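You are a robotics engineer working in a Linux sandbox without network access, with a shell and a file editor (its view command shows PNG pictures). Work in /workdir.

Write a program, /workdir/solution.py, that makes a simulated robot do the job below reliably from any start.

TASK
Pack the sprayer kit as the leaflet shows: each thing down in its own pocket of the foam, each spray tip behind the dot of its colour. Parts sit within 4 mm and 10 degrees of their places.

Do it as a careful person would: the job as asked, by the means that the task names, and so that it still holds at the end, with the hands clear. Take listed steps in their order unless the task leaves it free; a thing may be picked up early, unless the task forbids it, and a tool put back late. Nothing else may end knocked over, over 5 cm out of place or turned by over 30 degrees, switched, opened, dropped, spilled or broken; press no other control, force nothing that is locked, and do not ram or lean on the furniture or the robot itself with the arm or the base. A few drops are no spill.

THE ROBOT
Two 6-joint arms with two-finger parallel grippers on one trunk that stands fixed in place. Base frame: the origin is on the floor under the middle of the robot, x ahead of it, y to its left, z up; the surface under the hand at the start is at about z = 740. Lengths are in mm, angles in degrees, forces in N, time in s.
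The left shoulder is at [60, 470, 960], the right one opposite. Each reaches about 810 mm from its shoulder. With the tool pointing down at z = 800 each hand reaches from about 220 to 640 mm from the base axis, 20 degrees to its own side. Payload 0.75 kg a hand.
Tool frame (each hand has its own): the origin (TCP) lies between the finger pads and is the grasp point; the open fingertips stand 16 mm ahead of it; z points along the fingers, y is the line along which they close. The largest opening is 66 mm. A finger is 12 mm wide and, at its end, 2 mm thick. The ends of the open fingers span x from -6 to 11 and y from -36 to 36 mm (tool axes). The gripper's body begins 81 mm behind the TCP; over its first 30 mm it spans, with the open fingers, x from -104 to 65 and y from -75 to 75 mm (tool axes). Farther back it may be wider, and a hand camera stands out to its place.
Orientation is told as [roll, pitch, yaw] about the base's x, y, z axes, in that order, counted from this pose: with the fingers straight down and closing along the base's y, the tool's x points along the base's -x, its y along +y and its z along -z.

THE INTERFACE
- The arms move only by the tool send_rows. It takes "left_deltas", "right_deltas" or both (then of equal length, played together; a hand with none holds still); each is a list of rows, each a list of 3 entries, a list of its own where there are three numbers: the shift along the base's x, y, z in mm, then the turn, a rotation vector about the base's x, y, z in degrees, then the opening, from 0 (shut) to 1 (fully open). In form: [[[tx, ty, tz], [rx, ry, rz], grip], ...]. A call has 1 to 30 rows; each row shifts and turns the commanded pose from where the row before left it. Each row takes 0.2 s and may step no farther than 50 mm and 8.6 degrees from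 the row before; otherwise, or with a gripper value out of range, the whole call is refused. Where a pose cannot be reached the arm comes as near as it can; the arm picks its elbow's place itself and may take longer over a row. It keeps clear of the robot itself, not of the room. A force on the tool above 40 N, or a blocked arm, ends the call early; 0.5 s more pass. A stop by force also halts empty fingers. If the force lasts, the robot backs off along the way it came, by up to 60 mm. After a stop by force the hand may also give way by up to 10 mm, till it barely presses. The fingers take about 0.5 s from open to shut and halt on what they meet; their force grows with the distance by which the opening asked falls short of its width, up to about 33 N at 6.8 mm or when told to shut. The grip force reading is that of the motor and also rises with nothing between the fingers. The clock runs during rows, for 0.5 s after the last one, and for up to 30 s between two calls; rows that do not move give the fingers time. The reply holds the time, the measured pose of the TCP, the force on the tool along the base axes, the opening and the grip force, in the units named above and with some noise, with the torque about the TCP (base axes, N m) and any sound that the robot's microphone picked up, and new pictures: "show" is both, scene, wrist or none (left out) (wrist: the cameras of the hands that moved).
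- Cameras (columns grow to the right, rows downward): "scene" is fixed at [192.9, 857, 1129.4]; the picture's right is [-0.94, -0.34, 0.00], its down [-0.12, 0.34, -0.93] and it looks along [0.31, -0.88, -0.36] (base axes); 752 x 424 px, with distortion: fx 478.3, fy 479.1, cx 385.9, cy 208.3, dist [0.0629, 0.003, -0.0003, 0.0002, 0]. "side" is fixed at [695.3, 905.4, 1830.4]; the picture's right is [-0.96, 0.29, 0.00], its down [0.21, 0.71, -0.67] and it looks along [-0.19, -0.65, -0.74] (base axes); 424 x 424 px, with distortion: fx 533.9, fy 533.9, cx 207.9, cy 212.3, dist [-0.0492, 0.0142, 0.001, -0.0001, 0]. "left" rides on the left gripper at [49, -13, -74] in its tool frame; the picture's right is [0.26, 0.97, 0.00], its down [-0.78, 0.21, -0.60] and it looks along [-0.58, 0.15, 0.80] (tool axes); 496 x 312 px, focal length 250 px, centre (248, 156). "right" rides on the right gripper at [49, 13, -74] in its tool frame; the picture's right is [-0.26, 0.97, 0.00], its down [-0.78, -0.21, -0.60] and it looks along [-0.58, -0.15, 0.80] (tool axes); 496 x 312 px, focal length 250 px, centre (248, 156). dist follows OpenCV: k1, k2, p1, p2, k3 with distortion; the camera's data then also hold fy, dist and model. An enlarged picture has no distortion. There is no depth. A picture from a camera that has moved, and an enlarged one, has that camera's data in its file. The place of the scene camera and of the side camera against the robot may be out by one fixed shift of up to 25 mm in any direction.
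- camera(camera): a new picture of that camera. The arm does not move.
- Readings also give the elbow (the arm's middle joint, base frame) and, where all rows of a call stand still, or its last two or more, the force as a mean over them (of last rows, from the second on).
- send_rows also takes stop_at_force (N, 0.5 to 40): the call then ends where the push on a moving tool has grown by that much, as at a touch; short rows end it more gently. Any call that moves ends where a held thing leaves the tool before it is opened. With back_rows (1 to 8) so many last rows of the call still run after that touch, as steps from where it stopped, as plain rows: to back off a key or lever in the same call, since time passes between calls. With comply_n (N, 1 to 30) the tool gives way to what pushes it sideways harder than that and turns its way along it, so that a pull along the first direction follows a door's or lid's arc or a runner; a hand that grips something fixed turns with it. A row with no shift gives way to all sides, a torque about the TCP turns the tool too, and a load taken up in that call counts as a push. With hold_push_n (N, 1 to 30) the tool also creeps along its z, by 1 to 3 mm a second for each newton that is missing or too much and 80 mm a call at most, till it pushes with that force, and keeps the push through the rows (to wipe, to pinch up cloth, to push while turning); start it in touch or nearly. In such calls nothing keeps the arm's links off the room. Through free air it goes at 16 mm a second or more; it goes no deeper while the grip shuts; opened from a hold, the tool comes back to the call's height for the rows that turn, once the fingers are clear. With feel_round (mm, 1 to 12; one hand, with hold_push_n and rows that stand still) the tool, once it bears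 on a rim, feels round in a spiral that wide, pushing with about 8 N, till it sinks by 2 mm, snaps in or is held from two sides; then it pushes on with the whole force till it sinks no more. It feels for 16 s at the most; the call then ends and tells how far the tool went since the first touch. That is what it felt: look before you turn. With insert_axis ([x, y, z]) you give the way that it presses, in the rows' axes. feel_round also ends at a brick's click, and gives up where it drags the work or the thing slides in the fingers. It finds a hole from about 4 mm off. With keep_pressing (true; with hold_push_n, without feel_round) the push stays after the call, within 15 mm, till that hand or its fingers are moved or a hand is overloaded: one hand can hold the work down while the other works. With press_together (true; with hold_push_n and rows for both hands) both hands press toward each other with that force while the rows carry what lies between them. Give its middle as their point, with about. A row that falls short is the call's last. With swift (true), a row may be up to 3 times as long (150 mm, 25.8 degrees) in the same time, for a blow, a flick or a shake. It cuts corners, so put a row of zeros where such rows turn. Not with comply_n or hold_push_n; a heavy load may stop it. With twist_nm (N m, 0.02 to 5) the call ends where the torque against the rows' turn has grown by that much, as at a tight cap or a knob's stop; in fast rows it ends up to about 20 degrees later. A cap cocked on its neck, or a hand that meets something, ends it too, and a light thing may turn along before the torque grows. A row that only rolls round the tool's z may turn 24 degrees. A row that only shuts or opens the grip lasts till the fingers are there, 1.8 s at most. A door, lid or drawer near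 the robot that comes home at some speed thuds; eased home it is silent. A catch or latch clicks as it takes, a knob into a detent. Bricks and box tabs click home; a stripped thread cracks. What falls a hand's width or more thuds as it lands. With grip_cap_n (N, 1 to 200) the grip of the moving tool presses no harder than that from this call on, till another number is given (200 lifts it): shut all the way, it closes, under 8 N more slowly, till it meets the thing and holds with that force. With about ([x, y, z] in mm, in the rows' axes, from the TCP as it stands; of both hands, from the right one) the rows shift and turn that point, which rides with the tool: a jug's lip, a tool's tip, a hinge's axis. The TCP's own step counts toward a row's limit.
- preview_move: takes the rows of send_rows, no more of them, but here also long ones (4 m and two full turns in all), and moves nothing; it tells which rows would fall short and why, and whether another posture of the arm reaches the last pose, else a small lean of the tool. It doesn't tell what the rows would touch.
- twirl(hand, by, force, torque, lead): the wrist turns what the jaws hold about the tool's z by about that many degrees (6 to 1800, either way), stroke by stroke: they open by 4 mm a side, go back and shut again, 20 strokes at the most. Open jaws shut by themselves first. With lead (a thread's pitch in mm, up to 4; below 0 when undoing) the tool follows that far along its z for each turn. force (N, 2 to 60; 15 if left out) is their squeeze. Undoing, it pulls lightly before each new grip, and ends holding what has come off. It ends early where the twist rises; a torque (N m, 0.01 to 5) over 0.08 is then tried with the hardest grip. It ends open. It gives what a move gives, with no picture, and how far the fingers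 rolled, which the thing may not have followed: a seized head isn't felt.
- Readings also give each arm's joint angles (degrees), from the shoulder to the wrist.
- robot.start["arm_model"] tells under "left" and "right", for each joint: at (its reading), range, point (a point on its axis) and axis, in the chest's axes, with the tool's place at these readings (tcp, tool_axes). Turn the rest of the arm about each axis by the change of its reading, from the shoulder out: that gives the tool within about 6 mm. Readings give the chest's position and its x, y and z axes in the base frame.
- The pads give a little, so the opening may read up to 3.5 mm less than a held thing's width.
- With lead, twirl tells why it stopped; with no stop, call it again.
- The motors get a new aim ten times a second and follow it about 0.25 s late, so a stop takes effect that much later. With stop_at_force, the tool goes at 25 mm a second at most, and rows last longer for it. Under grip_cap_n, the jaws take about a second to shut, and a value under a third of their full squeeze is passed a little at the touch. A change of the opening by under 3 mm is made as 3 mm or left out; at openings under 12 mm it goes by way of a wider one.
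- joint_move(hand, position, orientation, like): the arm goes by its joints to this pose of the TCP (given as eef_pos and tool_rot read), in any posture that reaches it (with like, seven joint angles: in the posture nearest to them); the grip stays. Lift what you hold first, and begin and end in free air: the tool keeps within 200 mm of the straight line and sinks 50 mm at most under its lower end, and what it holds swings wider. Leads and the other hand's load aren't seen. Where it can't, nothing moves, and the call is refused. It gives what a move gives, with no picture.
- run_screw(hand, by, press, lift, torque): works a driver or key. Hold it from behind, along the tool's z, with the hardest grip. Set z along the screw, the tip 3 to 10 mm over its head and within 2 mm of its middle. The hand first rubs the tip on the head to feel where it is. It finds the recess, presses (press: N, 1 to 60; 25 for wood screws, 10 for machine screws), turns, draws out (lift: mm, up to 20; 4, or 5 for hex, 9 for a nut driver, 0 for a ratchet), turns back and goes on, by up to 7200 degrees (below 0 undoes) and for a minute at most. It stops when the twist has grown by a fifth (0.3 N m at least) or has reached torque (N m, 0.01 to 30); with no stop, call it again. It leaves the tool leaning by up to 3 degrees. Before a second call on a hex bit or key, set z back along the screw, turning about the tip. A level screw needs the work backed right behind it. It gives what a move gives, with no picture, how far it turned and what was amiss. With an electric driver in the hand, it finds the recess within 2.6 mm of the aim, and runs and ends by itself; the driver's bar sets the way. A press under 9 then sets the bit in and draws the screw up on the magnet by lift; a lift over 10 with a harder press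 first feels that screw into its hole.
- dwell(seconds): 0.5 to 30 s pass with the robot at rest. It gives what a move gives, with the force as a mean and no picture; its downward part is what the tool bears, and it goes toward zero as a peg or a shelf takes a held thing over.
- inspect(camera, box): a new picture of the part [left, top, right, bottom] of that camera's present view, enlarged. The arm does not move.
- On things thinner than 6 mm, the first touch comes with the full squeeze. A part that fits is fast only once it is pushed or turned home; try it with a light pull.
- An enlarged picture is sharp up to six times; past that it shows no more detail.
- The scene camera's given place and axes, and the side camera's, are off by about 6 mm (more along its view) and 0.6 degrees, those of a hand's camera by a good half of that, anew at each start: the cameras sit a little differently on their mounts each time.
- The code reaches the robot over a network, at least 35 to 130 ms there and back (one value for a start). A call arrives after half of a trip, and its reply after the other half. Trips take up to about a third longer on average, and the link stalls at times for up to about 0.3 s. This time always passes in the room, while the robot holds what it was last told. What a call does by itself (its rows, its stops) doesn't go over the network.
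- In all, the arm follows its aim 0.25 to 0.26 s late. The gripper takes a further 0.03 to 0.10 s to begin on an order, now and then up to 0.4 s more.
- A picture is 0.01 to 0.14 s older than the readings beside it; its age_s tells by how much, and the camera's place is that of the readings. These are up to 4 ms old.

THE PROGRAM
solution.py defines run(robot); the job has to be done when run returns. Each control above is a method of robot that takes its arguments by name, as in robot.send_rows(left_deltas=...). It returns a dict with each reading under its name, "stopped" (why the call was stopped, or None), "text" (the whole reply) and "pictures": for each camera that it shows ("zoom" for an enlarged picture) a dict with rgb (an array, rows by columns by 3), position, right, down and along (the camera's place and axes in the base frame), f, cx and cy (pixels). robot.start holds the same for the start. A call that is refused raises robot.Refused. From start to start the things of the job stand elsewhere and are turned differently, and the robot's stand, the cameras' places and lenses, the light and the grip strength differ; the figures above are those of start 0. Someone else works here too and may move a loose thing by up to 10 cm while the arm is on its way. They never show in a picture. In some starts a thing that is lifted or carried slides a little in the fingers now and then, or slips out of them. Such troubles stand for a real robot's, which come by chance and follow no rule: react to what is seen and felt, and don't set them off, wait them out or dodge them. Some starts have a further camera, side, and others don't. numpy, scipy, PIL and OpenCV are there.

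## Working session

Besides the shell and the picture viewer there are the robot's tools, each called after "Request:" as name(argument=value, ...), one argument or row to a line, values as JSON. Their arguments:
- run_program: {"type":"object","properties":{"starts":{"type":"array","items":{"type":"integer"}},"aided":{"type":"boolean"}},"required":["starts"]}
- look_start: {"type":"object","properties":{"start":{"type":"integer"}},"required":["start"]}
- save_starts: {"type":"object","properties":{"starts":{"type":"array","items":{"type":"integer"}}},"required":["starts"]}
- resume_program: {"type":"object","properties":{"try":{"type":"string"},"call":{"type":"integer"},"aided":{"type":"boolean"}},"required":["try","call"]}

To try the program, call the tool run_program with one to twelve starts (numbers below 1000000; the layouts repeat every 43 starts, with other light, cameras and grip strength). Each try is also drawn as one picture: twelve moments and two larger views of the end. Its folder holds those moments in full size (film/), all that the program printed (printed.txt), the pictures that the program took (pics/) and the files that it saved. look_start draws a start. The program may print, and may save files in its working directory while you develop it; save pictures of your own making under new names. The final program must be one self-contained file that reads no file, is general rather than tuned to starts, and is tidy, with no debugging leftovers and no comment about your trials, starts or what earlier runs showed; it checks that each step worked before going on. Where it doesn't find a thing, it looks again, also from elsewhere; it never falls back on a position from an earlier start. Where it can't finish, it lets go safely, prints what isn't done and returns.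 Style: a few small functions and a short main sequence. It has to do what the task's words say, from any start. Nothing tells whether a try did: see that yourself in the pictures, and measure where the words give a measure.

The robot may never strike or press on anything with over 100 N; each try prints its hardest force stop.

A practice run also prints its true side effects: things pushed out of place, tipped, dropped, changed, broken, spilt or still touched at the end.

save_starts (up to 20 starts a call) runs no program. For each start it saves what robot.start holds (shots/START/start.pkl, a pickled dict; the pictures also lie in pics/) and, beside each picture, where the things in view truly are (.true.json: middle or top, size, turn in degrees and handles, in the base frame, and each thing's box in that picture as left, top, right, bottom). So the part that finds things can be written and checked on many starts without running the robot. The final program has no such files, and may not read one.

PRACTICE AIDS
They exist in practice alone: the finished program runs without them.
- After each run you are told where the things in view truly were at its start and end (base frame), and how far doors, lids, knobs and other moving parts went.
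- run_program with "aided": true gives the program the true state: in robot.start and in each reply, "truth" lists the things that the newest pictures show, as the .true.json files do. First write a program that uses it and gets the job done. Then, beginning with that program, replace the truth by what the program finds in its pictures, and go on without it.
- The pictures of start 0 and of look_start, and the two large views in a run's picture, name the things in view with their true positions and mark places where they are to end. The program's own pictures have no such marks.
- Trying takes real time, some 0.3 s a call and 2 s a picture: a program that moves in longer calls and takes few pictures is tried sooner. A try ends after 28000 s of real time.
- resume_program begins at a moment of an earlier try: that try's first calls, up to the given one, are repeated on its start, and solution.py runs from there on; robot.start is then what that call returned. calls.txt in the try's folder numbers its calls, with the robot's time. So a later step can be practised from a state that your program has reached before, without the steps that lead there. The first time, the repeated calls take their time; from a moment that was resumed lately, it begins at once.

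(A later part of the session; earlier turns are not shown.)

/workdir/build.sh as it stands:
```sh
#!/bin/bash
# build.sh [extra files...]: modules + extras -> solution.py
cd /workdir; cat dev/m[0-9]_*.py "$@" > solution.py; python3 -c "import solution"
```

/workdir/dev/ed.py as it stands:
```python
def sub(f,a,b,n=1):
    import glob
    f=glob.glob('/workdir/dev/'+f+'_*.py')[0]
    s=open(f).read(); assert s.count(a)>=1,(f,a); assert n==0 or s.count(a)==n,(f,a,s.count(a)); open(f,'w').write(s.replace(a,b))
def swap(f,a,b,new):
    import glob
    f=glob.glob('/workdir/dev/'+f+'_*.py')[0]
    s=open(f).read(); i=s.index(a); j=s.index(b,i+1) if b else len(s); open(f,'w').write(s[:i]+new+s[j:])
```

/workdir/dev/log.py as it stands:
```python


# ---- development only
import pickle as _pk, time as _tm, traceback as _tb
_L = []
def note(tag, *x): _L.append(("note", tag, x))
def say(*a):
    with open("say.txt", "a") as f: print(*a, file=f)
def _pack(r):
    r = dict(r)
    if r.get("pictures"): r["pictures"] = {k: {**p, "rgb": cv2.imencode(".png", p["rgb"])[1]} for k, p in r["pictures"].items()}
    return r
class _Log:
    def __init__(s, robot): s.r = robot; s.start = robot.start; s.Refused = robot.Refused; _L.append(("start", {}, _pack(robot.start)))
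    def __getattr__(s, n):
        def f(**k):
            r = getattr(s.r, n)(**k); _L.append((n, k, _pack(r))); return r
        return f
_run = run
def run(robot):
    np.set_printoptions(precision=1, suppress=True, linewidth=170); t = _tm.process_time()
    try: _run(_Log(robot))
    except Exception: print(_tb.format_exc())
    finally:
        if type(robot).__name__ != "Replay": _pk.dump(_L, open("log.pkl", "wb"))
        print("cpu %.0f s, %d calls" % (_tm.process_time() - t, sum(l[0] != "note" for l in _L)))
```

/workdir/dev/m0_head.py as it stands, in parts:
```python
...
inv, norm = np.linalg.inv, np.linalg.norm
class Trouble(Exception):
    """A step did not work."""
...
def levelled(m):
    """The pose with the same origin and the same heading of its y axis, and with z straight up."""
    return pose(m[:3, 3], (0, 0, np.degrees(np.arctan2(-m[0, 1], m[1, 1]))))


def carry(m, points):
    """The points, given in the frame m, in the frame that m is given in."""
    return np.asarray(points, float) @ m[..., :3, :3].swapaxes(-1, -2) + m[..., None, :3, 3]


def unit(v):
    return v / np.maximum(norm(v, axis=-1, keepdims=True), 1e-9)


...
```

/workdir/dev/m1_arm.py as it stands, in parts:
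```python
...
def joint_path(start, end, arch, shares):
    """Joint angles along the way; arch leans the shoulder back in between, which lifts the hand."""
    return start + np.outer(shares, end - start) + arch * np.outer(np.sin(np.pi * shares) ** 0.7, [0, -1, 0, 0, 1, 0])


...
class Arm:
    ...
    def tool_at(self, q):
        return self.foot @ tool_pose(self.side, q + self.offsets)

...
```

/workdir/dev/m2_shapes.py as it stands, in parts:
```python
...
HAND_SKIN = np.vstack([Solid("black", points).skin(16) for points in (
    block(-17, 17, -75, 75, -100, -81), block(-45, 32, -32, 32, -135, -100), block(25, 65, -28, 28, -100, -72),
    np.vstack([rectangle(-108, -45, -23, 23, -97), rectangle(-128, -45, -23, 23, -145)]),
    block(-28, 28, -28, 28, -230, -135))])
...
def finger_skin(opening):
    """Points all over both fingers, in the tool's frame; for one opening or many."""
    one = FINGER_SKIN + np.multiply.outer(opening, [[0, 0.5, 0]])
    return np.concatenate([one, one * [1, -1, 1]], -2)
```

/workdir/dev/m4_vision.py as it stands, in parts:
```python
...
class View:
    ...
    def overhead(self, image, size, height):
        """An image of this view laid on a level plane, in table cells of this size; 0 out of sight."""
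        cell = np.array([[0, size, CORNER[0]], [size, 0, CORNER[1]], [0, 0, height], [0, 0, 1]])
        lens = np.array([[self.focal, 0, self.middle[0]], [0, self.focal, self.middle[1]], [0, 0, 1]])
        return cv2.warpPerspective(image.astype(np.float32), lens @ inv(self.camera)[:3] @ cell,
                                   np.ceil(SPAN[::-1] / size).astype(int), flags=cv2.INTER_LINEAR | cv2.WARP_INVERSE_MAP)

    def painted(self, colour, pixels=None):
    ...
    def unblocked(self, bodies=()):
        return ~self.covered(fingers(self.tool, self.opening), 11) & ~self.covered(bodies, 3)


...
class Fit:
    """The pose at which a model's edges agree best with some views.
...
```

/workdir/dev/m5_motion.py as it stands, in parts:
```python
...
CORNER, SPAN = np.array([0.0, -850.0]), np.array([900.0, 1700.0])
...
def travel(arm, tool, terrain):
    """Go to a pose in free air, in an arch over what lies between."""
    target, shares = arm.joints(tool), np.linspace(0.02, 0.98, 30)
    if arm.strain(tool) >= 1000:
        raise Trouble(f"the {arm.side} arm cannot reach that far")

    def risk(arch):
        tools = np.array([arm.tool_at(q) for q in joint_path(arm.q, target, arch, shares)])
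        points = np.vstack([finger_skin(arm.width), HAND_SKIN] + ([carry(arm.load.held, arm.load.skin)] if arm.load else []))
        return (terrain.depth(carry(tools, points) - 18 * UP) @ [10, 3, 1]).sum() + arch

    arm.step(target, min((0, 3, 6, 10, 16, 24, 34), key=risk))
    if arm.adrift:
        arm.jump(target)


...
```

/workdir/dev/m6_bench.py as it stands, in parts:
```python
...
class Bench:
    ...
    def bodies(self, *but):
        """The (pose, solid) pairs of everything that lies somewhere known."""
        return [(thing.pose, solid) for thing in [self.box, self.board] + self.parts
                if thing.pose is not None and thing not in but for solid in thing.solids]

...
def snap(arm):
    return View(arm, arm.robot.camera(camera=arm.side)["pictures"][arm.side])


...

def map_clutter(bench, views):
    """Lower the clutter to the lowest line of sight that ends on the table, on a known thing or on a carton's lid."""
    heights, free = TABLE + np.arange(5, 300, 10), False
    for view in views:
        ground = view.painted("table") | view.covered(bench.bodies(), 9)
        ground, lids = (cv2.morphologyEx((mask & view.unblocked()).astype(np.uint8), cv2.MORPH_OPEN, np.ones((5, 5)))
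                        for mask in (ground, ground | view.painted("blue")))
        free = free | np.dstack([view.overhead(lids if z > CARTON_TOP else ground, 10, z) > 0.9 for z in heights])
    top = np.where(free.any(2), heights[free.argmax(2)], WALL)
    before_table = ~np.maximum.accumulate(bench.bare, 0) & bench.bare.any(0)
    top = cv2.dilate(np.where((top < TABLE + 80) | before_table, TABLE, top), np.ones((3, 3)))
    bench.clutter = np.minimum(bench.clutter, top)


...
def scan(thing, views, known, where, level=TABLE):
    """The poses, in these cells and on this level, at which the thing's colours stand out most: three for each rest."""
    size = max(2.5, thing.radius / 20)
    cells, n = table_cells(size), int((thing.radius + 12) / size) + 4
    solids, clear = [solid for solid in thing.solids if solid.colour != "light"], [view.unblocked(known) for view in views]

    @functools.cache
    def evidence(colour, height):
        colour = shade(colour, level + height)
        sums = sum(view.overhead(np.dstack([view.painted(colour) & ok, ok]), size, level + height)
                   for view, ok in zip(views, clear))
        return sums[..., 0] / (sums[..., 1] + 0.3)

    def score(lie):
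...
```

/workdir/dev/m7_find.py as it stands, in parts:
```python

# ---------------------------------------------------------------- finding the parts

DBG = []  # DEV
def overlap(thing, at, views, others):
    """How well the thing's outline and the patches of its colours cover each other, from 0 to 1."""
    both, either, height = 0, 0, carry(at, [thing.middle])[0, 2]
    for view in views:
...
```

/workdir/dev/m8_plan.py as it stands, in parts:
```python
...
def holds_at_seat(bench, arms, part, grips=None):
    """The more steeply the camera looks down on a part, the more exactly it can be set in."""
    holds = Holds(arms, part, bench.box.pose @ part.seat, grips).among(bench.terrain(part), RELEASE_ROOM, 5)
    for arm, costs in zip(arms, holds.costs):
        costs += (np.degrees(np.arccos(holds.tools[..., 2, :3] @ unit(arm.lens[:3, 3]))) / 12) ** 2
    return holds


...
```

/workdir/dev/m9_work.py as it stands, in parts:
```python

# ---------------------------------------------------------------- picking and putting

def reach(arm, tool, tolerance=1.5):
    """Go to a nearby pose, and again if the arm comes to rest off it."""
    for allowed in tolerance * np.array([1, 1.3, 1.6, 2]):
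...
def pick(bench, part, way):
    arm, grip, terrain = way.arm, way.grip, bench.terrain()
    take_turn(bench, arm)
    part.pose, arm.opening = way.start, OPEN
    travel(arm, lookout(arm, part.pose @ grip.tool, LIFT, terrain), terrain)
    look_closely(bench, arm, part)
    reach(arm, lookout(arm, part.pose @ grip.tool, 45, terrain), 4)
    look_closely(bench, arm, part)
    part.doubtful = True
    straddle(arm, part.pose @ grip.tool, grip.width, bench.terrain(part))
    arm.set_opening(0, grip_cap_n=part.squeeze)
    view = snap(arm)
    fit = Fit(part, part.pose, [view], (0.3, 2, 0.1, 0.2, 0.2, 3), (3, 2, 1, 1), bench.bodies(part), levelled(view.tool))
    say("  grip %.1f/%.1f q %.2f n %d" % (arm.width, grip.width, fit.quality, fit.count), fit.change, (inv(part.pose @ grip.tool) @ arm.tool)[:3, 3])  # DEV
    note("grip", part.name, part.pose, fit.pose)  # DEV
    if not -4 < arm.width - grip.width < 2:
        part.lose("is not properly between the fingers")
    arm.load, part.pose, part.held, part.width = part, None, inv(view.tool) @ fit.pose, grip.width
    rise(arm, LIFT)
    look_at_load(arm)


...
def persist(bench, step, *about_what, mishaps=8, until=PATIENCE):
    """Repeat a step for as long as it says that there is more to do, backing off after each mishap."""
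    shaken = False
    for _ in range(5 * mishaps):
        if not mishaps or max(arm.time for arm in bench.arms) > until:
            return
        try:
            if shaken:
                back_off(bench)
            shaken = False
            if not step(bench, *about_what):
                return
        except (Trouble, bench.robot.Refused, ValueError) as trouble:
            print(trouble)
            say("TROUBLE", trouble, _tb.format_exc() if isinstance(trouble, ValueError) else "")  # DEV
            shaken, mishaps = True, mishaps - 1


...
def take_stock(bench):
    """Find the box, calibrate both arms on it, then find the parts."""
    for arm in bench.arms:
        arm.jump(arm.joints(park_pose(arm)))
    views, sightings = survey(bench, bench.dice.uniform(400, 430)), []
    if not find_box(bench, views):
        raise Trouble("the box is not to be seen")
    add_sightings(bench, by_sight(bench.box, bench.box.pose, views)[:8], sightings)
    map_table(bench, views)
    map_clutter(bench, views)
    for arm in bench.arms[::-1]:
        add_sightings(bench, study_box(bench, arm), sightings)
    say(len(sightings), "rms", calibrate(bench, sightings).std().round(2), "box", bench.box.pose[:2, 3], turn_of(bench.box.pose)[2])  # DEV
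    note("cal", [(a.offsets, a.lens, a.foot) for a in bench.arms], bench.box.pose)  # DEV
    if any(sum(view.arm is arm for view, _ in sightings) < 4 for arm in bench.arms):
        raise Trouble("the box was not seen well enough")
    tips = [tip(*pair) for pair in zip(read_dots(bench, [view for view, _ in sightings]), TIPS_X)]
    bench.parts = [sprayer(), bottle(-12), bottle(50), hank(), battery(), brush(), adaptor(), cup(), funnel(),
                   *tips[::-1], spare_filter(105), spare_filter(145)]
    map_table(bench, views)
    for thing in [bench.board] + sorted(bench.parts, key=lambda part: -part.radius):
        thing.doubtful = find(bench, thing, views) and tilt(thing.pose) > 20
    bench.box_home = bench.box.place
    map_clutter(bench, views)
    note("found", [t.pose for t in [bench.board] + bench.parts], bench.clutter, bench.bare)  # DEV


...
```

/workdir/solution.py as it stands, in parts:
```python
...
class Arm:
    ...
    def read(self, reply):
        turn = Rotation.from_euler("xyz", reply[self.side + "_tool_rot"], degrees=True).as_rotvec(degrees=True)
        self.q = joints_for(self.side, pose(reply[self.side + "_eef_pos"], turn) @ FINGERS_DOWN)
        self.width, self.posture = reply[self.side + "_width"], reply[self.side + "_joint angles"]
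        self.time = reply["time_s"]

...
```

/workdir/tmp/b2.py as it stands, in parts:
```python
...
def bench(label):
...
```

View /workdir/tmp/m.png

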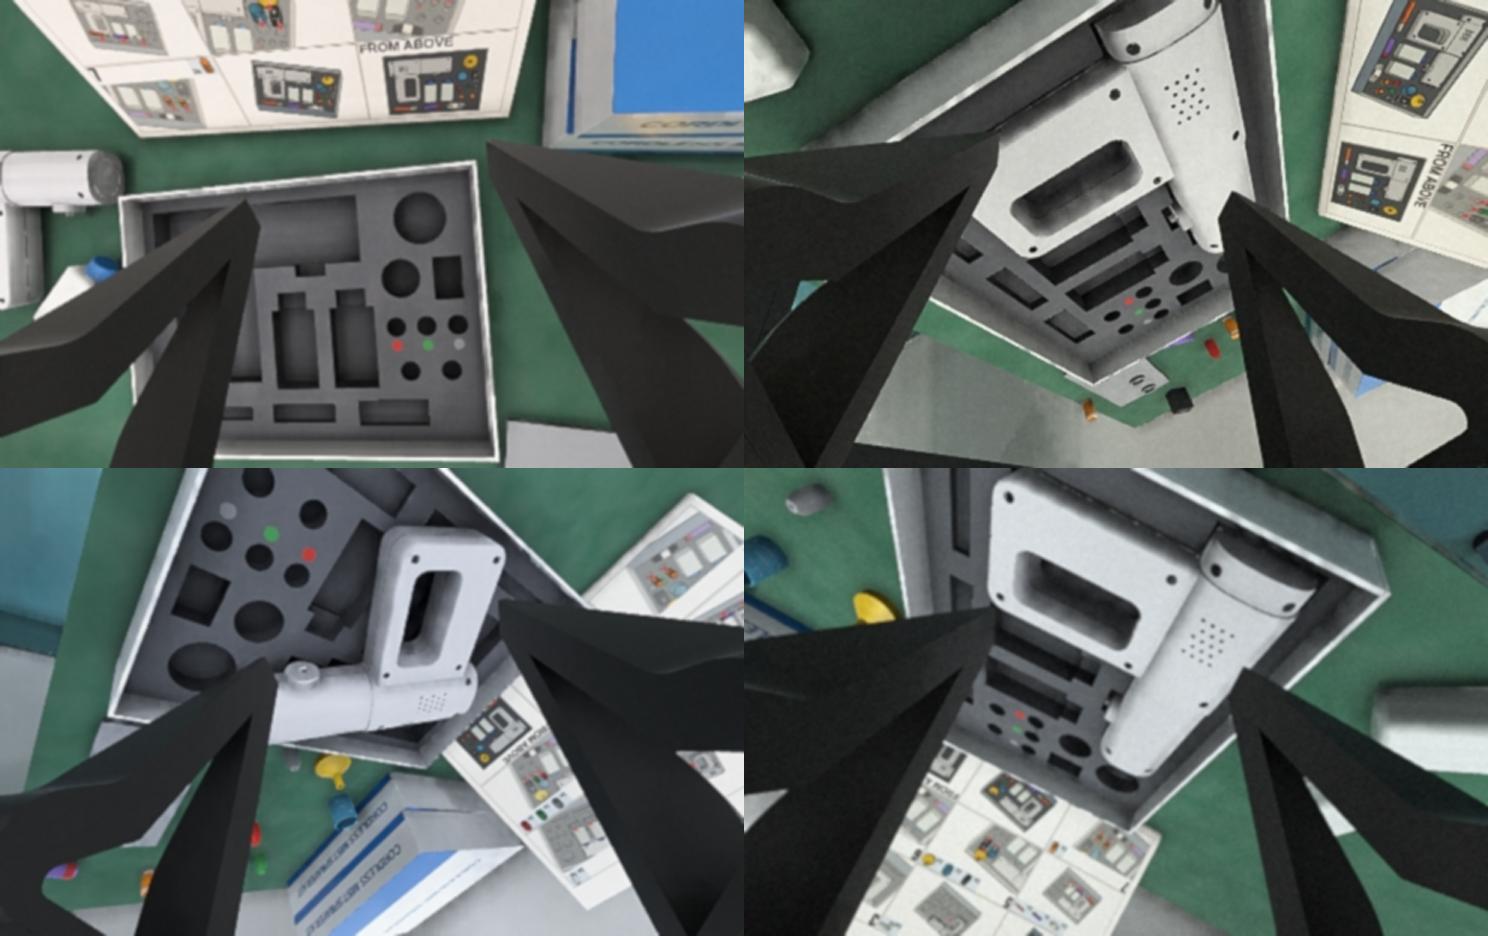

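```bash
cd /workdir && ls runs/002_start1/pics | head -30; ls runs/003_start0/pics | head -30; ls runs/004_start2/pics | head
```

```text
000_left.json
000_left.png
000_right.json
000_right.png
000_scene.json
000_scene.png
000_side.json
000_side.png
000_left.json
000_left.png
000_right.json
000_right.png
000_scene.json
000_scene.png
000_side.json
000_side.png
001_zoom.json
001_zoom.png
002_zoom.json
002_zoom.png
003_zoom.json
003_zoom.png
004_zoom.json
004_zoom.png
005_zoom.json
005_zoom.png
006_zoom.json
006_zoom.png
007_zoom.json
007_zoom.png
008_zoom.json
008_zoom.png
009_zoom.json
009_zoom.png
010_zoom.json
010_zoom.png
011_zoom.json
011_zoom.png
000_left.json
000_left.png
000_right.json
000_right.png
000_scene.json
000_scene.png
000_side.json
000_side.png
006_right.json
006_right.png
```

View /workdir/runs/003_start0/pics/001_zoom.png

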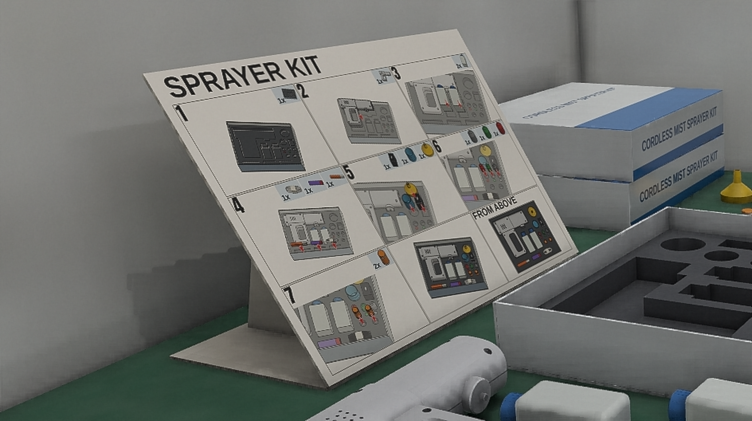

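```bash
cd /workdir && cat > final.sh <<'E'
#!/bin/bash
# final.sh: modules without the DEV lines -> $1 (default solution.py)
cd /workdir; out=${1:-solution.py}
cat dev/m[0-9]_*.py | grep -v '# DEV$' > $out
python3 - $out <<'P'
import sys,re,ast,collections
s=open(sys.argv[1]).read(); t=ast.parse(s)
for i,l in enumerate(s.split('\n'),1):
    if len(l)>120: print('long',i,len(l),l.strip()[:60])
words=collections.Counter(re.findall(r'[A-Za-z_]\w*',s))
names={n.name for n in ast.walk(t) if isinstance(n,(ast.FunctionDef,ast.ClassDef))}|{n.id for n in ast.walk(t) if isinstance(n,ast.Name)}|{n.attr for n in ast.walk(t) if isinstance(n,ast.Attribute) and isinstance(n.ctx,ast.Store)}|{n.arg for n in ast.walk(t) if isinstance(n,ast.arg)}
import builtins
print('once:',[n for n in names if words[n]==1 and not hasattr(builtins,n)])
stored={n.attr for n in ast.walk(t) if isinstance(n,ast.Attribute) and isinstance(n.ctx,ast.Store)}; loaded={n.attr for n in ast.walk(t) if isinstance(n,ast.Attribute) and isinstance(n.ctx,ast.Load)}
print('never read:',stored-loaded)
for f in ast.walk(t):
    if isinstance(f,ast.FunctionDef):
        st={n.id for n in ast.walk(f) if isinstance(n,ast.Name) and isinstance(n.ctx,ast.Store)}|{a.arg for a in f.args.args}; ld={n.id for n in ast.walk(f) if isinstance(n,ast.Name) and isinstance(n.ctx,ast.Load)}
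        if st-ld-{'_','self'}: print(f.name,st-ld-{'_','self'})
print(len(s.split('\n')),'lines; blank runs:',[m.start() for m in re.finditer(r'\n{4,}',s)], 'sections',[s[m.start()-3:m.start()].count('\n') for m in re.finditer(r'# -----',s)])
P
E
chmod +x final.sh; ./final.sh tmp/final.py; python3 -m pyflakes tmp/final.py 2>&1 | head -3; python3 -m pycodestyle --version 2>&1 | head -1
```

```text
long 558 121 np.ceil(SPAN[::-1] / size).astype(int), flags=cv2.INTER_LINE
long 756 125 points = np.vstack([finger_skin(arm.width), HAND_SKIN] + ([c
long 927 123 solids, clear = [solid for solid in thing.solids if solid.co
long 1399 121 fit = Fit(part, part.pose, [view], (0.3, 2, 0.1, 0.2, 0.2, 3
once: ['run']
never read: set()
holds_at_seat {'costs'}
1656 lines; blank runs: [] sections [3, 3, 3, 3, 3, 3, 3, 3, 2, 3, 2, 3]
python3.13: No module named pyflakes
python3.13: No module named pycodestyle
```

```bash
cd /workdir && python3 - <<'E'
exec(open('dev/ed.py').read())
sub('m4','''        return cv2.warpPerspective(image.astype(np.float32), lens @ inv(self.camera)[:3] @ cell,
                                   np.ceil(SPAN[::-1] / size).astype(int), flags=cv2.INTER_LINEAR | cv2.WARP_INVERSE_MAP)
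''','''        warp, cells = lens @ inv(self.camera)[:3] @ cell, np.ceil(SPAN[::-1] / size).astype(int)
        return cv2.warpPerspective(image.astype(np.float32), warp, cells, flags=cv2.INTER_LINEAR | cv2.WARP_INVERSE_MAP)
''')
sub('m5','''        raise Trouble(f"the {arm.side} arm cannot reach that far")

    def risk(arch):
        tools = np.array([arm.tool_at(q) for q in joint_path(arm.q, target, arch, shares)])
        points = np.vstack([finger_skin(arm.width), HAND_SKIN] + ([carry(arm.load.held, arm.load.skin)] if arm.load else []))
''','''        raise Trouble(f"the {arm.side} arm cannot reach that far")
    load = [carry(arm.load.held, arm.load.skin)] if arm.load else []
    points = np.vstack([finger_skin(arm.width), HAND_SKIN, *load])

    def risk(arch):
        tools = np.array([arm.tool_at(q) for q in joint_path(arm.q, target, arch, shares)])
''')
sub('m6','''    solids, clear = [solid for solid in thing.solids if solid.colour != "light"], [view.unblocked(known) for view in views]
''','''    solids = [solid for solid in thing.solids if solid.colour != "light"]
    clear = [view.unblocked(known) for view in views]
''')
sub('m9','''    view = snap(arm)
    fit = Fit(part, part.pose, [view], (0.3, 2, 0.1, 0.2, 0.2, 3), (3, 2, 1, 1), bench.bodies(part), levelled(view.tool))
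''','''    view, others = snap(arm), bench.bodies(part)
    fit = Fit(part, part.pose, [view], (0.3, 2, 0.1, 0.2, 0.2, 3), (3, 2, 1, 1), others, levelled(view.tool))
''')
sub('m9','except (Trouble, bench.robot.Refused, ValueError) as trouble:','except (Trouble, bench.robot.Refused, ValueError, cv2.error) as trouble:')
sub('m9','''    bench.box_home = bench.box.place
    map_clutter(bench, views)
    note''','''    map_clutter(bench, views)
    note''')
sub('m9','''        raise Trouble("the box was not seen well enough")
''','''        raise Trouble("the box was not seen well enough")
    bench.box_home = bench.box.place
''')
sub('m7','''
# ---------------------------------------------------------------- finding the parts

DBG = []  # DEV
''','''

# ---------------------------------------------------------------- finding the parts

DBG = []  # DEV
''')
sub('m9','''
# ---------------------------------------------------------------- picking and putting
''','''

# ---------------------------------------------------------------- picking and putting
''')
sub('m8','''    for arm, costs in zip(arms, holds.costs):
        costs += (np.degrees(np.arccos(holds.tools[..., 2, :3] @ unit(arm.lens[:3, 3]))) / 12) ** 2
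''','''    holds.costs += [(np.degrees(np.arccos(holds.tools[..., 2, :3] @ unit(arm.lens[:3, 3]))) / 12) ** 2 for arm in arms]
''')
E
./final.sh tmp/final.py; ./build.sh dev/log.py; tail -c 100 dev/m8_plan.py; tail -c 60 dev/m6_bench.py | od -c | tail -3
```

```text
once: ['run']
never read: set()
1659 lines; blank runs: [] sections [3, 3, 3, 3, 3, 3, 3, 3, 3, 3, 3, 3]
_box(home)
            if cost < best:
                best, choice = cost, shift
    return choice
0000040   )  \n                   r   e   t   u   r   n       b   e   n
0000060   c   h   .   b   o   x   .   p   o   s   e  \n
0000074
```

Request:
run_program(
  starts=[215,216,217,218,219,220,221,222,223,224],
)

```text
start 215: the program ran to its end; ended at 1803 s after 1029 calls; force stops 0; side effects: none; picture: runs/037_start215/film.png
truly, at the start (base frame, mm): kit box middle [547.0, -60.0, 772.0], turned -93.0 degrees; cordless sprayer middle [619.0, 277.0, 764.0], turned -92.0 degrees; refill bottle middle [559.0, 225.0, 762.0], turned -91.0 degrees; refill bottle middle [437.0, 178.0, 762.0], turned -94.0 degrees; cleaning brush middle [414.0, 431.0, 748.0], turned -43.0 degrees; spare battery middle [616.0, -283.0, 749.0], turned -21.0 degrees; banded cable hank middle [427.0, 290.0, 749.0], turned 113.0 degrees; small funnel middle [686.0, -536.0, 762.0], turned 39.0 degrees; dosing cup middle [581.0, -620.0, 761.0], turned 8.0 degrees; charging adaptor middle [602.0, -446.0, 761.0], turned 17.0 degrees; spray tip middle [515.0, -412.0, 755.0], turned -61.0 degrees; spray tip middle [510.0, -362.0, 755.0], turned -106.0 degrees; spray tip middle [547.0, -291.0, 755.0], turned 32.0 degrees; spare filter middle [354.0, -545.0, 756.0], turned 91.0 degrees; spare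 filter middle [613.0, -373.0, 756.0], turned -116.0 degrees; kitting board middle [428.0, -410.0, 746.0], turned -90.0 degrees
truly, at the end (base frame, mm): kit box middle [540.0, -58.0, 772.0], turned -92.0 degrees; cordless sprayer middle [566.0, -11.0, 777.0], turned -92.0 degrees; refill bottle middle [513.0, -45.0, 777.0], turned -92.0 degrees; refill bottle middle [511.0, -107.0, 777.0], turned -92.0 degrees; cleaning brush middle [441.0, 55.0, 778.0], turned -93.0 degrees; spare battery middle [436.0, -48.0, 777.0], turned -92.0 degrees; banded cable hank middle [435.0, -141.0, 778.0], turned 88.0 degrees; small funnel middle [622.0, -187.0, 780.0], turned 118.0 degrees; dosing cup middle [566.0, -163.0, 778.0], turned 163.0 degrees; charging adaptor middle [564.0, -206.0, 778.0], turned 88.0 degrees; spray tip middle [520.0, -151.0, 780.0], turned 120.0 degrees; spray tip middle [517.0, -182.0, 780.0], turned 72.0 degrees; spray tip middle [516.0, -212.0, 780.0], turned -100.0 degrees; spare filter middle [475.0, -162.0, 780.0], turned -95.0 degrees; spare filter middle [472.0, -202.0, 780.0], turned 2.0 degrees; kitting board middle [428.0, -410.0, 746.0], turned -90.0 degrees
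the bottle is not where it was
the adaptor does not go into its pocket
Done: each part was seen to lie in its pocket.
cpu 195 s, 1030 calls

start 216: the program ran to its end; ended at 1916 s after 916 calls; force stops 0; side effects: none; picture: runs/037_start216/film.png
truly, at the start (base frame, mm): kit box middle [423.0, 24.0, 772.0], turned -90.0 degrees; cordless sprayer middle [453.0, 343.0, 764.0], turned -91.0 degrees; refill bottle middle [416.0, 294.0, 762.0], turned -77.0 degrees; refill bottle middle [293.0, 261.0, 762.0], turned -90.0 degrees; cleaning brush middle [404.0, 517.0, 748.0], turned 60.0 degrees; spare battery middle [242.0, -516.0, 749.0], turned -5.0 degrees; banded cable hank middle [296.0, 361.0, 749.0], turned -115.0 degrees; small funnel middle [515.0, -236.0, 762.0], turned 162.0 degrees; dosing cup middle [543.0, -333.0, 761.0], turned -27.0 degrees; charging adaptor middle [477.0, -466.0, 761.0], turned 52.0 degrees; spray tip middle [416.0, -277.0, 755.0], turned -83.0 degrees; spray tip middle [442.0, -227.0, 755.0], turned 86.0 degrees; spray tip middle [399.0, -231.0, 755.0], turned -63.0 degrees; spare filter middle [251.0, -335.0, 764.0], turned -69.0 degrees; spare filter middle [443.0, -340.0, 756.0], turned -77.0 degrees; kitting board middle [265.0, -297.0, 746.0], turned -96.0 degrees
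truly, at the end (base frame, mm): kit box middle [424.0, 25.0, 772.0], turned -90.0 degrees; cordless sprayer middle [446.0, 76.0, 777.0], turned -90.0 degrees; refill bottle middle [397.0, 36.0, 777.0], turned -90.0 degrees; refill bottle middle [396.0, -25.0, 777.0], turned -90.0 degrees; cleaning brush middle [322.0, 135.0, 778.0], turned -90.0 degrees; spare battery middle [321.0, 32.0, 777.0], turned -90.0 degrees; banded cable hank middle [321.0, -59.0, 778.0], turned 90.0 degrees; small funnel middle [511.0, -100.0, 780.0], turned 164.0 degrees; dosing cup middle [453.0, -77.0, 778.0], turned 80.0 degrees; charging adaptor middle [450.0, -122.0, 778.0], turned 90.0 degrees; spray tip middle [405.0, -68.0, 780.0], turned 46.0 degrees; spray tip middle [405.0, -98.0, 780.0], turned -138.0 degrees; spray tip middle [404.0, -129.0, 780.0], turned -45.0 degrees; spare filter middle [251.0, -335.0, 764.0], turned -69.0 degrees; spare filter middle [361.0, -80.0, 780.0], turned 67.0 degrees; kitting board middle [265.0, -297.0, 746.0], turned -96.0 degrees
the filter needs a second look
the filter does not lie as expected
the filter does not lie as expected
there is no hold on the filter
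there is no hold on the filter
there is no hold on the filter
there is no hold on the filter
there is no hold on the filter
there is no hold on the filter
there is no hold on the filter
there is no hold on the filter
there is no hold on the filter
there is no hold on the filter
there is no hold on the filter
there is no hold on the filter
there is no hold on the filter
Not done: not known to lie in its pocket: filter
cpu 349 s, 917 calls

start 217: the program ran to its end; ended at 3636 s after 1627 calls; force stops 1, the hardest at 40 N; side effects: none; picture: runs/037_start217/film.png
truly, at the start (base frame, mm): kit box middle [396.0, -131.0, 772.0], turned -88.0 degrees; cordless sprayer middle [522.0, 246.0, 764.0], turned -103.0 degrees; refill bottle middle [398.0, 125.0, 762.0], turned -76.0 degrees; refill bottle middle [298.0, 127.0, 762.0], turned 6.0 degrees; cleaning brush middle [361.0, 293.0, 748.0], turned 69.0 degrees; spare battery middle [386.0, -633.0, 749.0], turned 123.0 degrees; banded cable hank middle [336.0, 386.0, 749.0], turned -169.0 degrees; small funnel middle [521.0, -382.0, 762.0], turned -71.0 degrees; dosing cup middle [475.0, -674.0, 761.0], turned 78.0 degrees; charging adaptor middle [603.0, -189.0, 761.0], turned -90.0 degrees; spray tip middle [422.0, -430.0, 755.0], turned 89.0 degrees; spray tip middle [421.0, -565.0, 755.0], turned -111.0 degrees; spray tip middle [461.0, -409.0, 755.0], turned -120.0 degrees; spare filter middle [517.0, -530.0, 756.0], turned -30.0 degrees; spare filter middle [622.0, -380.0, 756.0], turned 107.0 degrees; kitting board middle [328.0, -460.0, 746.0], turned -90.0 degrees
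truly, at the end (base frame, mm): kit box middle [393.0, -132.0, 772.0], turned -88.0 degrees; cordless sprayer middle [414.0, -83.0, 777.0], turned -88.0 degrees; refill bottle middle [368.0, -183.0, 777.0], turned -88.0 degrees; refill bottle middle [366.0, -121.0, 777.0], turned -88.0 degrees; cleaning brush middle [287.0, -27.0, 778.0], turned -88.0 degrees; spare battery middle [291.0, -128.0, 777.0], turned -88.0 degrees; banded cable hank middle [294.0, -221.0, 778.0], turned 92.0 degrees; small funnel middle [487.0, -253.0, 780.0], turned 134.0 degrees; dosing cup middle [426.0, -234.0, 778.0], turned -118.0 degrees; charging adaptor middle [429.0, -279.0, 786.0], turned 92.0 degrees; spray tip middle [379.0, -228.0, 780.0], turned 108.0 degrees; spray tip middle [379.0, -257.0, 780.0], turned -61.0 degrees; spray tip middle [382.0, -286.0, 780.0], turned -171.0 degrees; spare filter middle [336.0, -280.0, 780.0], turned 165.0 degrees; spare filter middle [336.0, -239.0, 780.0], turned -142.0 degrees; kitting board middle [328.0, -460.0, 746.0], turned -90.0 degrees
the cable hank is not where it was
the right arm was stopped: stopped in row 1 (right hand): the force on the tool passed its limit at 40 N (the readings are from after the stop); the commanded pose is now the measured one
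something is in the way of the right hand
the adaptor is not properly between the fingers
the left arm was stopped: it cannot get there
the adaptor is not to be seen
the left arm was stopped: it cannot get there
the adaptor is not to be seen
the left arm was stopped: it cannot get there
the adaptor is not to be seen
the left arm was stopped: it cannot get there
the adaptor is not to be seen
the left arm was stopped: it cannot get there
the adaptor is not to be seen
the left arm was stopped: it cannot get there
the adaptor is not properly between the fingers
the left arm was stopped: it cannot get there
the adaptor is not to be seen
the left arm was stopped: it cannot get there
the adaptor is not to be seen
the left arm was stopped: it cannot get there
the adaptor is not to be seen
there is no hold on the adaptor
there is no hold on the adaptor
there is no hold on the adaptor
there is no hold on the adaptor
Not done: not known to lie in its pocket: adaptor
cpu 1174 s, 1628 calls

start 218: the program ran to its end; ended at 1595 s after 898 calls; force stops 0; side effects: none; picture: runs/037_start218/film.png
truly, at the start (base frame, mm): kit box middle [407.0, -79.0, 772.0], turned -85.0 degrees; cordless sprayer middle [521.0, 282.0, 764.0], turned -93.0 degrees; refill bottle middle [414.0, 244.0, 762.0], turned -92.0 degrees; refill bottle middle [352.0, 170.0, 762.0], turned -92.0 degrees; cleaning brush middle [301.0, 354.0, 748.0], turned -105.0 degrees; spare battery middle [604.0, -331.0, 749.0], turned -97.0 degrees; banded cable hank middle [311.0, 227.0, 749.0], turned -178.0 degrees; small funnel middle [584.0, -537.0, 762.0], turned -6.0 degrees; dosing cup middle [495.0, -404.0, 761.0], turned -37.0 degrees; charging adaptor middle [423.0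, -475.0, 761.0], turned 108.0 degrees; spray tip middle [414.0, -363.0, 755.0], turned -117.0 degrees; spray tip middle [581.0, -441.0, 755.0], turned 126.0 degrees; spray tip middle [458.0, -313.0, 755.0], turned 3.0 degrees; spare filter middle [245.0, -490.0, 749.0], turned -91.0 degrees; spare filter middle [509.0, -558.0, 756.0], turned -175.0 degrees; kitting board middle [319.0, -429.0, 746.0], turned -90.0 degrees
truly, at the end (base frame, mm): kit box middle [404.0, -79.0, 772.0], turned -85.0 degrees; cordless sprayer middle [423.0, -28.0, 777.0], turned -85.0 degrees; refill bottle middle [376.0, -71.0, 777.0], turned -85.0 degrees; refill bottle middle [381.0, -131.0, 777.0], turned -85.0 degrees; cleaning brush middle [292.0, 22.0, 778.0], turned -86.0 degrees; spare battery middle [301.0, -81.0, 777.0], turned -84.0 degrees; banded cable hank middle [310.0, -172.0, 778.0], turned -85.0 degrees; small funnel middle [503.0, -195.0, 780.0], turned 113.0 degrees; dosing cup middle [442.0, -178.0, 778.0], turned -13.0 degrees; charging adaptor middle [444.0, -225.0, 778.0], turned -85.0 degrees; spray tip middle [394.0, -175.0, 780.0], turned 121.0 degrees; spray tip middle [396.0, -204.0, 780.0], turned -72.0 degrees; spray tip middle [399.0, -235.0, 780.0], turned -156.0 degrees; spare filter middle [356.0, -228.0, 780.0], turned -78.0 degrees; spare filter middle [350.0, -189.0, 780.0], turned -16.0 degrees; kitting board middle [319.0, -429.0, 746.0], turned -90.0 degrees
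the funnel is not where it was
the filter does not go into its pocket
Done: each part was seen to lie in its pocket.
cpu 210 s, 899 calls

start 219: the program ran to its end; ended at 1771 s after 1093 calls; force stops 0; side effects: none; picture: runs/037_start219/film.png
truly, at the start (base frame, mm): kit box middle [487.0, -28.0, 772.0], turned 2.0 degrees; cordless sprayer middle [582.0, 291.0, 764.0], turned -84.0 degrees; refill bottle middle [565.0, 196.0, 762.0], turned -80.0 degrees; refill bottle middle [365.0, 237.0, 762.0], turned 49.0 degrees; cleaning brush middle [455.0, 333.0, 748.0], turned 89.0 degrees; spare battery middle [527.0, -237.0, 749.0], turned -21.0 degrees; banded cable hank middle [351.0, 366.0, 749.0], turned 95.0 degrees; small funnel middle [576.0, -369.0, 762.0], turned -102.0 degrees; dosing cup middle [612.0, -604.0, 761.0], turned -30.0 degrees; charging adaptor middle [484.0, -416.0, 761.0], turned -11.0 degrees; spray tip middle [474.0, -484.0, 755.0], turned -9.0 degrees; spray tip middle [658.0, -512.0, 755.0], turned 133.0 degrees; spray tip middle [611.0, -254.0, 755.0], turned -114.0 degrees; spare filter middle [412.0, -511.0, 764.0], turned -162.0 degrees; spare filter middle [296.0, -349.0, 756.0], turned -156.0 degrees; kitting board middle [378.0, -410.0, 746.0], turned -90.0 degrees
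truly, at the end (base frame, mm): kit box middle [488.0, -27.0, 772.0], turned 1.0 degrees; cordless sprayer middle [438.0, -7.0, 777.0], turned 1.0 degrees; refill bottle middle [478.0, -57.0, 777.0], turned 1.0 degrees; refill bottle middle [540.0, -55.0, 777.0], turned 1.0 degrees; cleaning brush middle [382.0, -132.0, 778.0], turned 1.0 degrees; spare battery middle [484.0, -131.0, 777.0], turned 1.0 degrees; banded cable hank middle [577.0, -129.0, 778.0], turned 1.0 degrees; small funnel middle [612.0, 62.0, 780.0], turned -49.0 degrees; dosing cup middle [591.0, 4.0, 778.0], turned 32.0 degrees; charging adaptor middle [637.0, 3.0, 778.0], turned -179.0 degrees; spray tip middle [583.0, -44.0, 780.0], turned -65.0 degrees; spray tip middle [613.0, -43.0, 780.0], turned 99.0 degrees; spray tip middle [643.0, -43.0, 780.0], turned -152.0 degrees; spare filter middle [595.0, -88.0, 780.0], turned 37.0 degrees; spare filter middle [635.0, -87.0, 780.0], turned -100.0 degrees; kitting board middle [378.0, -410.0, 746.0], turned -90.0 degrees
Done: each part was seen to lie in its pocket.
cpu 161 s, 1094 calls

start 220: the program ran to its end; ended at 1892 s after 1121 calls; force stops 0; side effects: none; picture: runs/037_start220/film.png
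truly, at the start (base frame, mm): kit box middle [483.0, -81.0, 772.0], turned -89.0 degrees; cordless sprayer middle [568.0, 275.0, 764.0], turned -90.0 degrees; refill bottle middle [461.0, 181.0, 762.0], turned -119.0 degrees; refill bottle middle [337.0, 233.0, 762.0], turned 117.0 degrees; cleaning brush middle [399.0, 402.0, 748.0], turned 39.0 degrees; spare battery middle [330.0, -456.0, 757.0], turned 50.0 degrees; banded cable hank middle [247.0, 227.0, 749.0], turned -86.0 degrees; small funnel middle [605.0, -332.0, 762.0], turned -165.0 degrees; dosing cup middle [596.0, -416.0, 761.0], turned -18.0 degrees; charging adaptor middle [524.0, -337.0, 761.0], turned -146.0 degrees; spray tip middle [504.0, -400.0, 755.0], turned -139.0 degrees; spray tip middle [579.0, -524.0, 755.0], turned -102.0 degrees; spray tip middle [307.0, -292.0, 755.0], turned -63.0 degrees; spare filter middle [520.0, -512.0, 756.0], turned 20.0 degrees; spare filter middle [296.0, -209.0, 756.0], turned 63.0 degrees; kitting board middle [340.0, -453.0, 746.0], turned -105.0 degrees
truly, at the end (base frame, mm): kit box middle [480.0, -81.0, 772.0], turned -89.0 degrees; cordless sprayer middle [502.0, -30.0, 777.0], turned -89.0 degrees; refill bottle middle [453.0, -131.0, 777.0], turned -89.0 degrees; refill bottle middle [453.0, -69.0, 777.0], turned -89.0 degrees; cleaning brush middle [375.0, 26.0, 778.0], turned -90.0 degrees; spare battery middle [378.0, -76.0, 777.0], turned -89.0 degrees; banded cable hank middle [378.0, -168.0, 778.0], turned 91.0 degrees; small funnel middle [569.0, -205.0, 780.0], turned -47.0 degrees; dosing cup middle [511.0, -183.0, 778.0], turned 98.0 degrees; charging adaptor middle [509.0, -228.0, 778.0], turned -88.0 degrees; spray tip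 middle [462.0, -176.0, 780.0], turned -164.0 degrees; spray tip middle [463.0, -205.0, 780.0], turned 57.0 degrees; spray tip middle [463.0, -236.0, 780.0], turned -88.0 degrees; spare filter middle [419.0, -188.0, 780.0], turned 172.0 degrees; spare filter middle [420.0, -226.0, 780.0], turned -130.0 degrees; kitting board middle [336.0, -444.0, 746.0], turned -105.0 degrees
the left arm was stopped: it cannot get there
the left arm was stopped: it cannot get there
the battery does not go into its pocket
the battery does not go into its pocket
the green tip is not where it was
Done: each part was seen to lie in its pocket.
cpu 198 s, 1122 calls

start 221: the program ran to its end; ended at 1523 s after 873 calls; force stops 1, the hardest at 48 N; side effects: none; picture: runs/037_start221/film.png
truly, at the start (base frame, mm): kit box middle [454.0, 9.0, 772.0], turned -87.0 degrees; cordless sprayer middle [567.0, 352.0, 764.0], turned -92.0 degrees; refill bottle middle [521.0, 291.0, 762.0], turned -87.0 degrees; refill bottle middle [351.0, 261.0, 762.0], turned -90.0 degrees; cleaning brush middle [310.0, 401.0, 748.0], turned -94.0 degrees; spare battery middle [451.0, -378.0, 757.0], turned -87.0 degrees; banded cable hank middle [384.0, 382.0, 749.0], turned -130.0 degrees; small funnel middle [655.0, -248.0, 762.0], turned -60.0 degrees; dosing cup middle [565.0, -294.0, 761.0], turned 33.0 degrees; charging adaptor middle [569.0, -471.0, 761.0], turned 53.0 degrees; spray tip middle [487.0, -311.0, 755.0], turned -35.0 degrees; spray tip middle [536.0, -367.0, 755.0], turned -60.0 degrees; spray tip middle [545.0, -227.0, 755.0], turned -86.0 degrees; spare filter middle [293.0, -204.0, 756.0], turned 76.0 degrees; spare filter middle [314.0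, -311.0, 749.0], turned 97.0 degrees; kitting board middle [391.0, -317.0, 746.0], turned -81.0 degrees
truly, at the end (base frame, mm): kit box middle [454.0, 8.0, 772.0], turned -87.0 degrees; cordless sprayer middle [476.0, 58.0, 777.0], turned -87.0 degrees; refill bottle middle [430.0, -44.0, 777.0], turned -87.0 degrees; refill bottle middle [426.0, 18.0, 777.0], turned -87.0 degrees; cleaning brush middle [345.0, 112.0, 778.0], turned -87.0 degrees; spare battery middle [351.0, 11.0, 777.0], turned -87.0 degrees; banded cable hank middle [356.0, -82.0, 778.0], turned -87.0 degrees; small funnel middle [549.0, -112.0, 780.0], turned -54.0 degrees; dosing cup middle [489.0, -91.0, 778.0], turned 59.0 degrees; charging adaptor middle [489.0, -139.0, 778.0], turned 93.0 degrees; spray tip middle [441.0, -86.0, 780.0], turned 93.0 degrees; spray tip middle [443.0, -117.0, 780.0], turned 120.0 degrees; spray tip middle [445.0, -146.0, 780.0], turned 100.0 degrees; spare filter middle [400.0, -141.0, 780.0], turned -138.0 degrees; spare filter middle [399.0, -99.0, 780.0], turned -178.0 degrees; kitting board middle [395.0, -317.0, 746.0], turned -83.0 degrees
something is in the way of the right hand
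the right arm was stopped: stopped in row 1 (right hand): the force on the tool passed its limit at 48 N (the readings are from after the stop); the commanded pose is now the measured one
Done: each part was seen to lie in its pocket.
cpu 151 s, 874 calls

start 222: the program ran to its end; ended at 1421 s after 803 calls; force stops 0; side effects: none; picture: runs/037_start222/film.png
truly, at the start (base frame, mm): kit box middle [482.0, 4.0, 772.0], turned -94.0 degrees; cordless sprayer middle [569.0, 343.0, 764.0], turned -97.0 degrees; refill bottle middle [477.0, 276.0, 762.0], turned -95.0 degrees; refill bottle middle [357.0, 251.0, 762.0], turned 91.0 degrees; cleaning brush middle [479.0, 510.0, 748.0], turned -30.0 degrees; spare battery middle [417.0, -482.0, 749.0], turned 28.0 degrees; banded cable hank middle [411.0, 374.0, 749.0], turned -110.0 degrees; small funnel middle [583.0, -245.0, 762.0], turned -88.0 degrees; dosing cup middle [586.0, -466.0, 761.0], turned 71.0 degrees; charging adaptor middle [669.0, -246.0, 761.0], turned -154.0 degrees; spray tip middle [473.0, -257.0, 755.0], turned -105.0 degrees; spray tip middle [533.0, -341.0, 755.0], turned -85.0 degrees; spray tip middle [525.0, -262.0, 755.0], turned 12.0 degrees; spare filter middle [466.0, -346.0, 756.0], turned -46.0 degrees; spare filter middle [605.0, -405.0, 756.0], turned 46.0 degrees; kitting board middle [378.0, -310.0, 746.0], turned -90.0 degrees
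truly, at the end (base frame, mm): kit box middle [475.0, 2.0, 772.0], turned -94.0 degrees; cordless sprayer middle [503.0, 51.0, 777.0], turned -94.0 degrees; refill bottle middle [448.0, 18.0, 777.0], turned -94.0 degrees; refill bottle middle [445.0, -45.0, 777.0], turned -94.0 degrees; cleaning brush middle [380.0, 121.0, 778.0], turned -95.0 degrees; spare battery middle [373.0, 18.0, 777.0], turned -94.0 degrees; banded cable hank middle [367.0, -75.0, 778.0], turned 86.0 degrees; small funnel middle [554.0, -128.0, 780.0], turned -57.0 degrees; dosing cup middle [498.0, -102.0, 778.0], turned -118.0 degrees; charging adaptor middle [491.0, -148.0, 778.0], turned -95.0 degrees; spray tip middle [451.0, -90.0, 780.0], turned 49.0 degrees; spray tip middle [447.0, -120.0, 780.0], turned 77.0 degrees; spray tip middle [446.0, -151.0, 780.0], turned 24.0 degrees; spare filter middle [403.0, -137.0, 780.0], turned -35.0 degrees; spare filter middle [405.0, -96.0, 780.0], turned -164.0 degrees; kitting board middle [378.0, -310.0, 746.0], turned -90.0 degrees
the cup needs a second look
Done: each part was seen to lie in its pocket.
cpu 182 s, 804 calls

start 223: the program ran to its end; ended at 1793 s after 995 calls; force stops 0; side effects: none; picture: runs/037_start223/film.png
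truly, at the start (base frame, mm): kit box middle [389.0, 19.0, 772.0], turned 81.0 degrees; cordless sprayer middle [468.0, 355.0, 764.0], turned -90.0 degrees; refill bottle middle [414.0, 287.0, 762.0], turned -75.0 degrees; refill bottle middle [287.0, 280.0, 762.0], turned -92.0 degrees; cleaning brush middle [268.0, 492.0, 748.0], turned -62.0 degrees; spare battery middle [239.0, -523.0, 749.0], turned -170.0 degrees; banded cable hank middle [305.0, 386.0, 749.0], turned -86.0 degrees; small funnel middle [487.0, -493.0, 762.0], turned 12.0 degrees; dosing cup middle [539.0, -274.0, 761.0], turned -112.0 degrees; charging adaptor middle [375.0, -443.0, 761.0], turned 127.0 degrees; spray tip middle [400.0, -280.0, 755.0], turned -108.0 degrees; spray tip middle [522.0, -398.0, 755.0], turned -76.0 degrees; spray tip middle [421.0, -213.0, 755.0], turned -77.0 degrees; spare filter middle [309.0, -501.0, 756.0], turned 61.0 degrees; spare filter middle [202.0, -225.0, 749.0], turned -91.0 degrees; kitting board middle [278.0, -310.0, 746.0], turned -90.0 degrees
truly, at the end (base frame, mm): kit box middle [392.0, 19.0, 772.0], turned 81.0 degrees; cordless sprayer middle [362.0, -26.0, 777.0], turned 81.0 degrees; refill bottle middle [427.0, 64.0, 777.0], turned 81.0 degrees; refill bottle middle [418.0, 3.0, 777.0], turned 83.0 degrees; cleaning brush middle [477.0, -106.0, 778.0], turned 81.0 degrees; spare battery middle [494.0, -4.0, 777.0], turned 81.0 degrees; banded cable hank middle [506.0, 89.0, 778.0], turned 81.0 degrees; small funnel middle [324.0, 157.0, 780.0], turned 169.0 degrees; dosing cup middle [378.0, 126.0, 778.0], turned -120.0 degrees; charging adaptor middle [387.0, 170.0, 778.0], turned -99.0 degrees; spray tip middle [423.0, 109.0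, 780.0], turned 3.0 degrees; spray tip middle [430.0, 140.0, 780.0], turned 43.0 degrees; spray tip middle [433.0, 169.0, 780.0], turned -137.0 degrees; spare filter middle [469.0, 113.0, 780.0], turned -141.0 degrees; spare filter middle [475.0, 154.0, 780.0], turned -101.0 degrees; kitting board middle [278.0, -310.0, 746.0], turned -90.0 degrees
the green tip is not where it was
Done: each part was seen to lie in its pocket.
cpu 187 s, 996 calls

start 224: the program ran to its end; ended at 1758 s after 1027 calls; force stops 0; side effects: none; picture: runs/037_start224/film.png
truly, at the start (base frame, mm): kit box middle [445.0, -2.0, 772.0], turned -90.0 degrees; cordless sprayer middle [523.0, 354.0, 764.0], turned -89.0 degrees; refill bottle middle [471.0, 301.0, 762.0], turned -92.0 degrees; refill bottle middle [344.0, 275.0, 762.0], turned -55.0 degrees; cleaning brush middle [339.0, 485.0, 748.0], turned -44.0 degrees; spare battery middle [412.0, -460.0, 749.0], turned 89.0 degrees; banded cable hank middle [268.0, 60.0, 749.0], turned 101.0 degrees; small funnel middle [482.0, -414.0, 762.0], turned 86.0 degrees; dosing cup middle [581.0, -248.0, 761.0], turned -166.0 degrees; charging adaptor middle [598.0, -322.0, 761.0], turned -67.0 degrees; spray tip middle [511.0, -277.0, 755.0], turned -80.0 degrees; spray tip middle [566.0, -449.0, 755.0], turned -125.0 degrees; spray tip middle [477.0, -218.0, 755.0], turned -63.0 degrees; spare filter middle [515.0, -349.0, 756.0], turned 137.0 degrees; spare filter middle [315.0, -335.0, 764.0], turned 152.0 degrees; kitting board middle [328.0, -310.0, 746.0], turned -90.0 degrees
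truly, at the end (base frame, mm): kit box middle [444.0, -11.0, 772.0], turned -91.0 degrees; cordless sprayer middle [469.0, 38.0, 777.0], turned -91.0 degrees; refill bottle middle [415.0, -60.0, 777.0], turned -91.0 degrees; refill bottle middle [416.0, 3.0, 777.0], turned -91.0 degrees; cleaning brush middle [339.0, 485.0, 748.0], turned -44.0 degrees; spare battery middle [340.0, -1.0, 777.0], turned -91.0 degrees; banded cable hank middle [340.0, -93.0, 778.0], turned 90.0 degrees; small funnel middle [529.0, -136.0, 780.0], turned -43.0 degrees; dosing cup middle [472.0, -114.0, 778.0], turned -32.0 degrees; charging adaptor middle [470.0, -159.0, 778.0], turned -91.0 degrees; spray tip middle [424.0, -104.0, 780.0], turned 79.0 degrees; spray tip middle [423.0, -135.0, 780.0], turned 53.0 degrees; spray tip middle [423.0, -165.0, 780.0], turned 81.0 degrees; spare filter middle [380.0, -115.0, 780.0], turned -56.0 degrees; spare filter middle [379.0, -155.0, 780.0], turned -163.0 degrees; kitting board middle [328.0, -310.0, 746.0], turned -90.0 degrees
there is no hold on the brush
there is no hold on the brush
there is no hold on the brush
there is no hold on the brush
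there is no hold on the brush
there is no hold on the brush
there is no hold on the brush
there is no hold on the brush
the funnel does not go into its pocket
the funnel does not go into its pocket
there is no hold on the brush
there is no hold on the brush
there is no hold on the brush
there is no hold on the brush
there is no hold on the brush
there is no hold on the brush
there is no hold on the brush
there is no hold on the brush
Not done: not known to lie in its pocket: brush
cpu 183 s, 1028 calls
```

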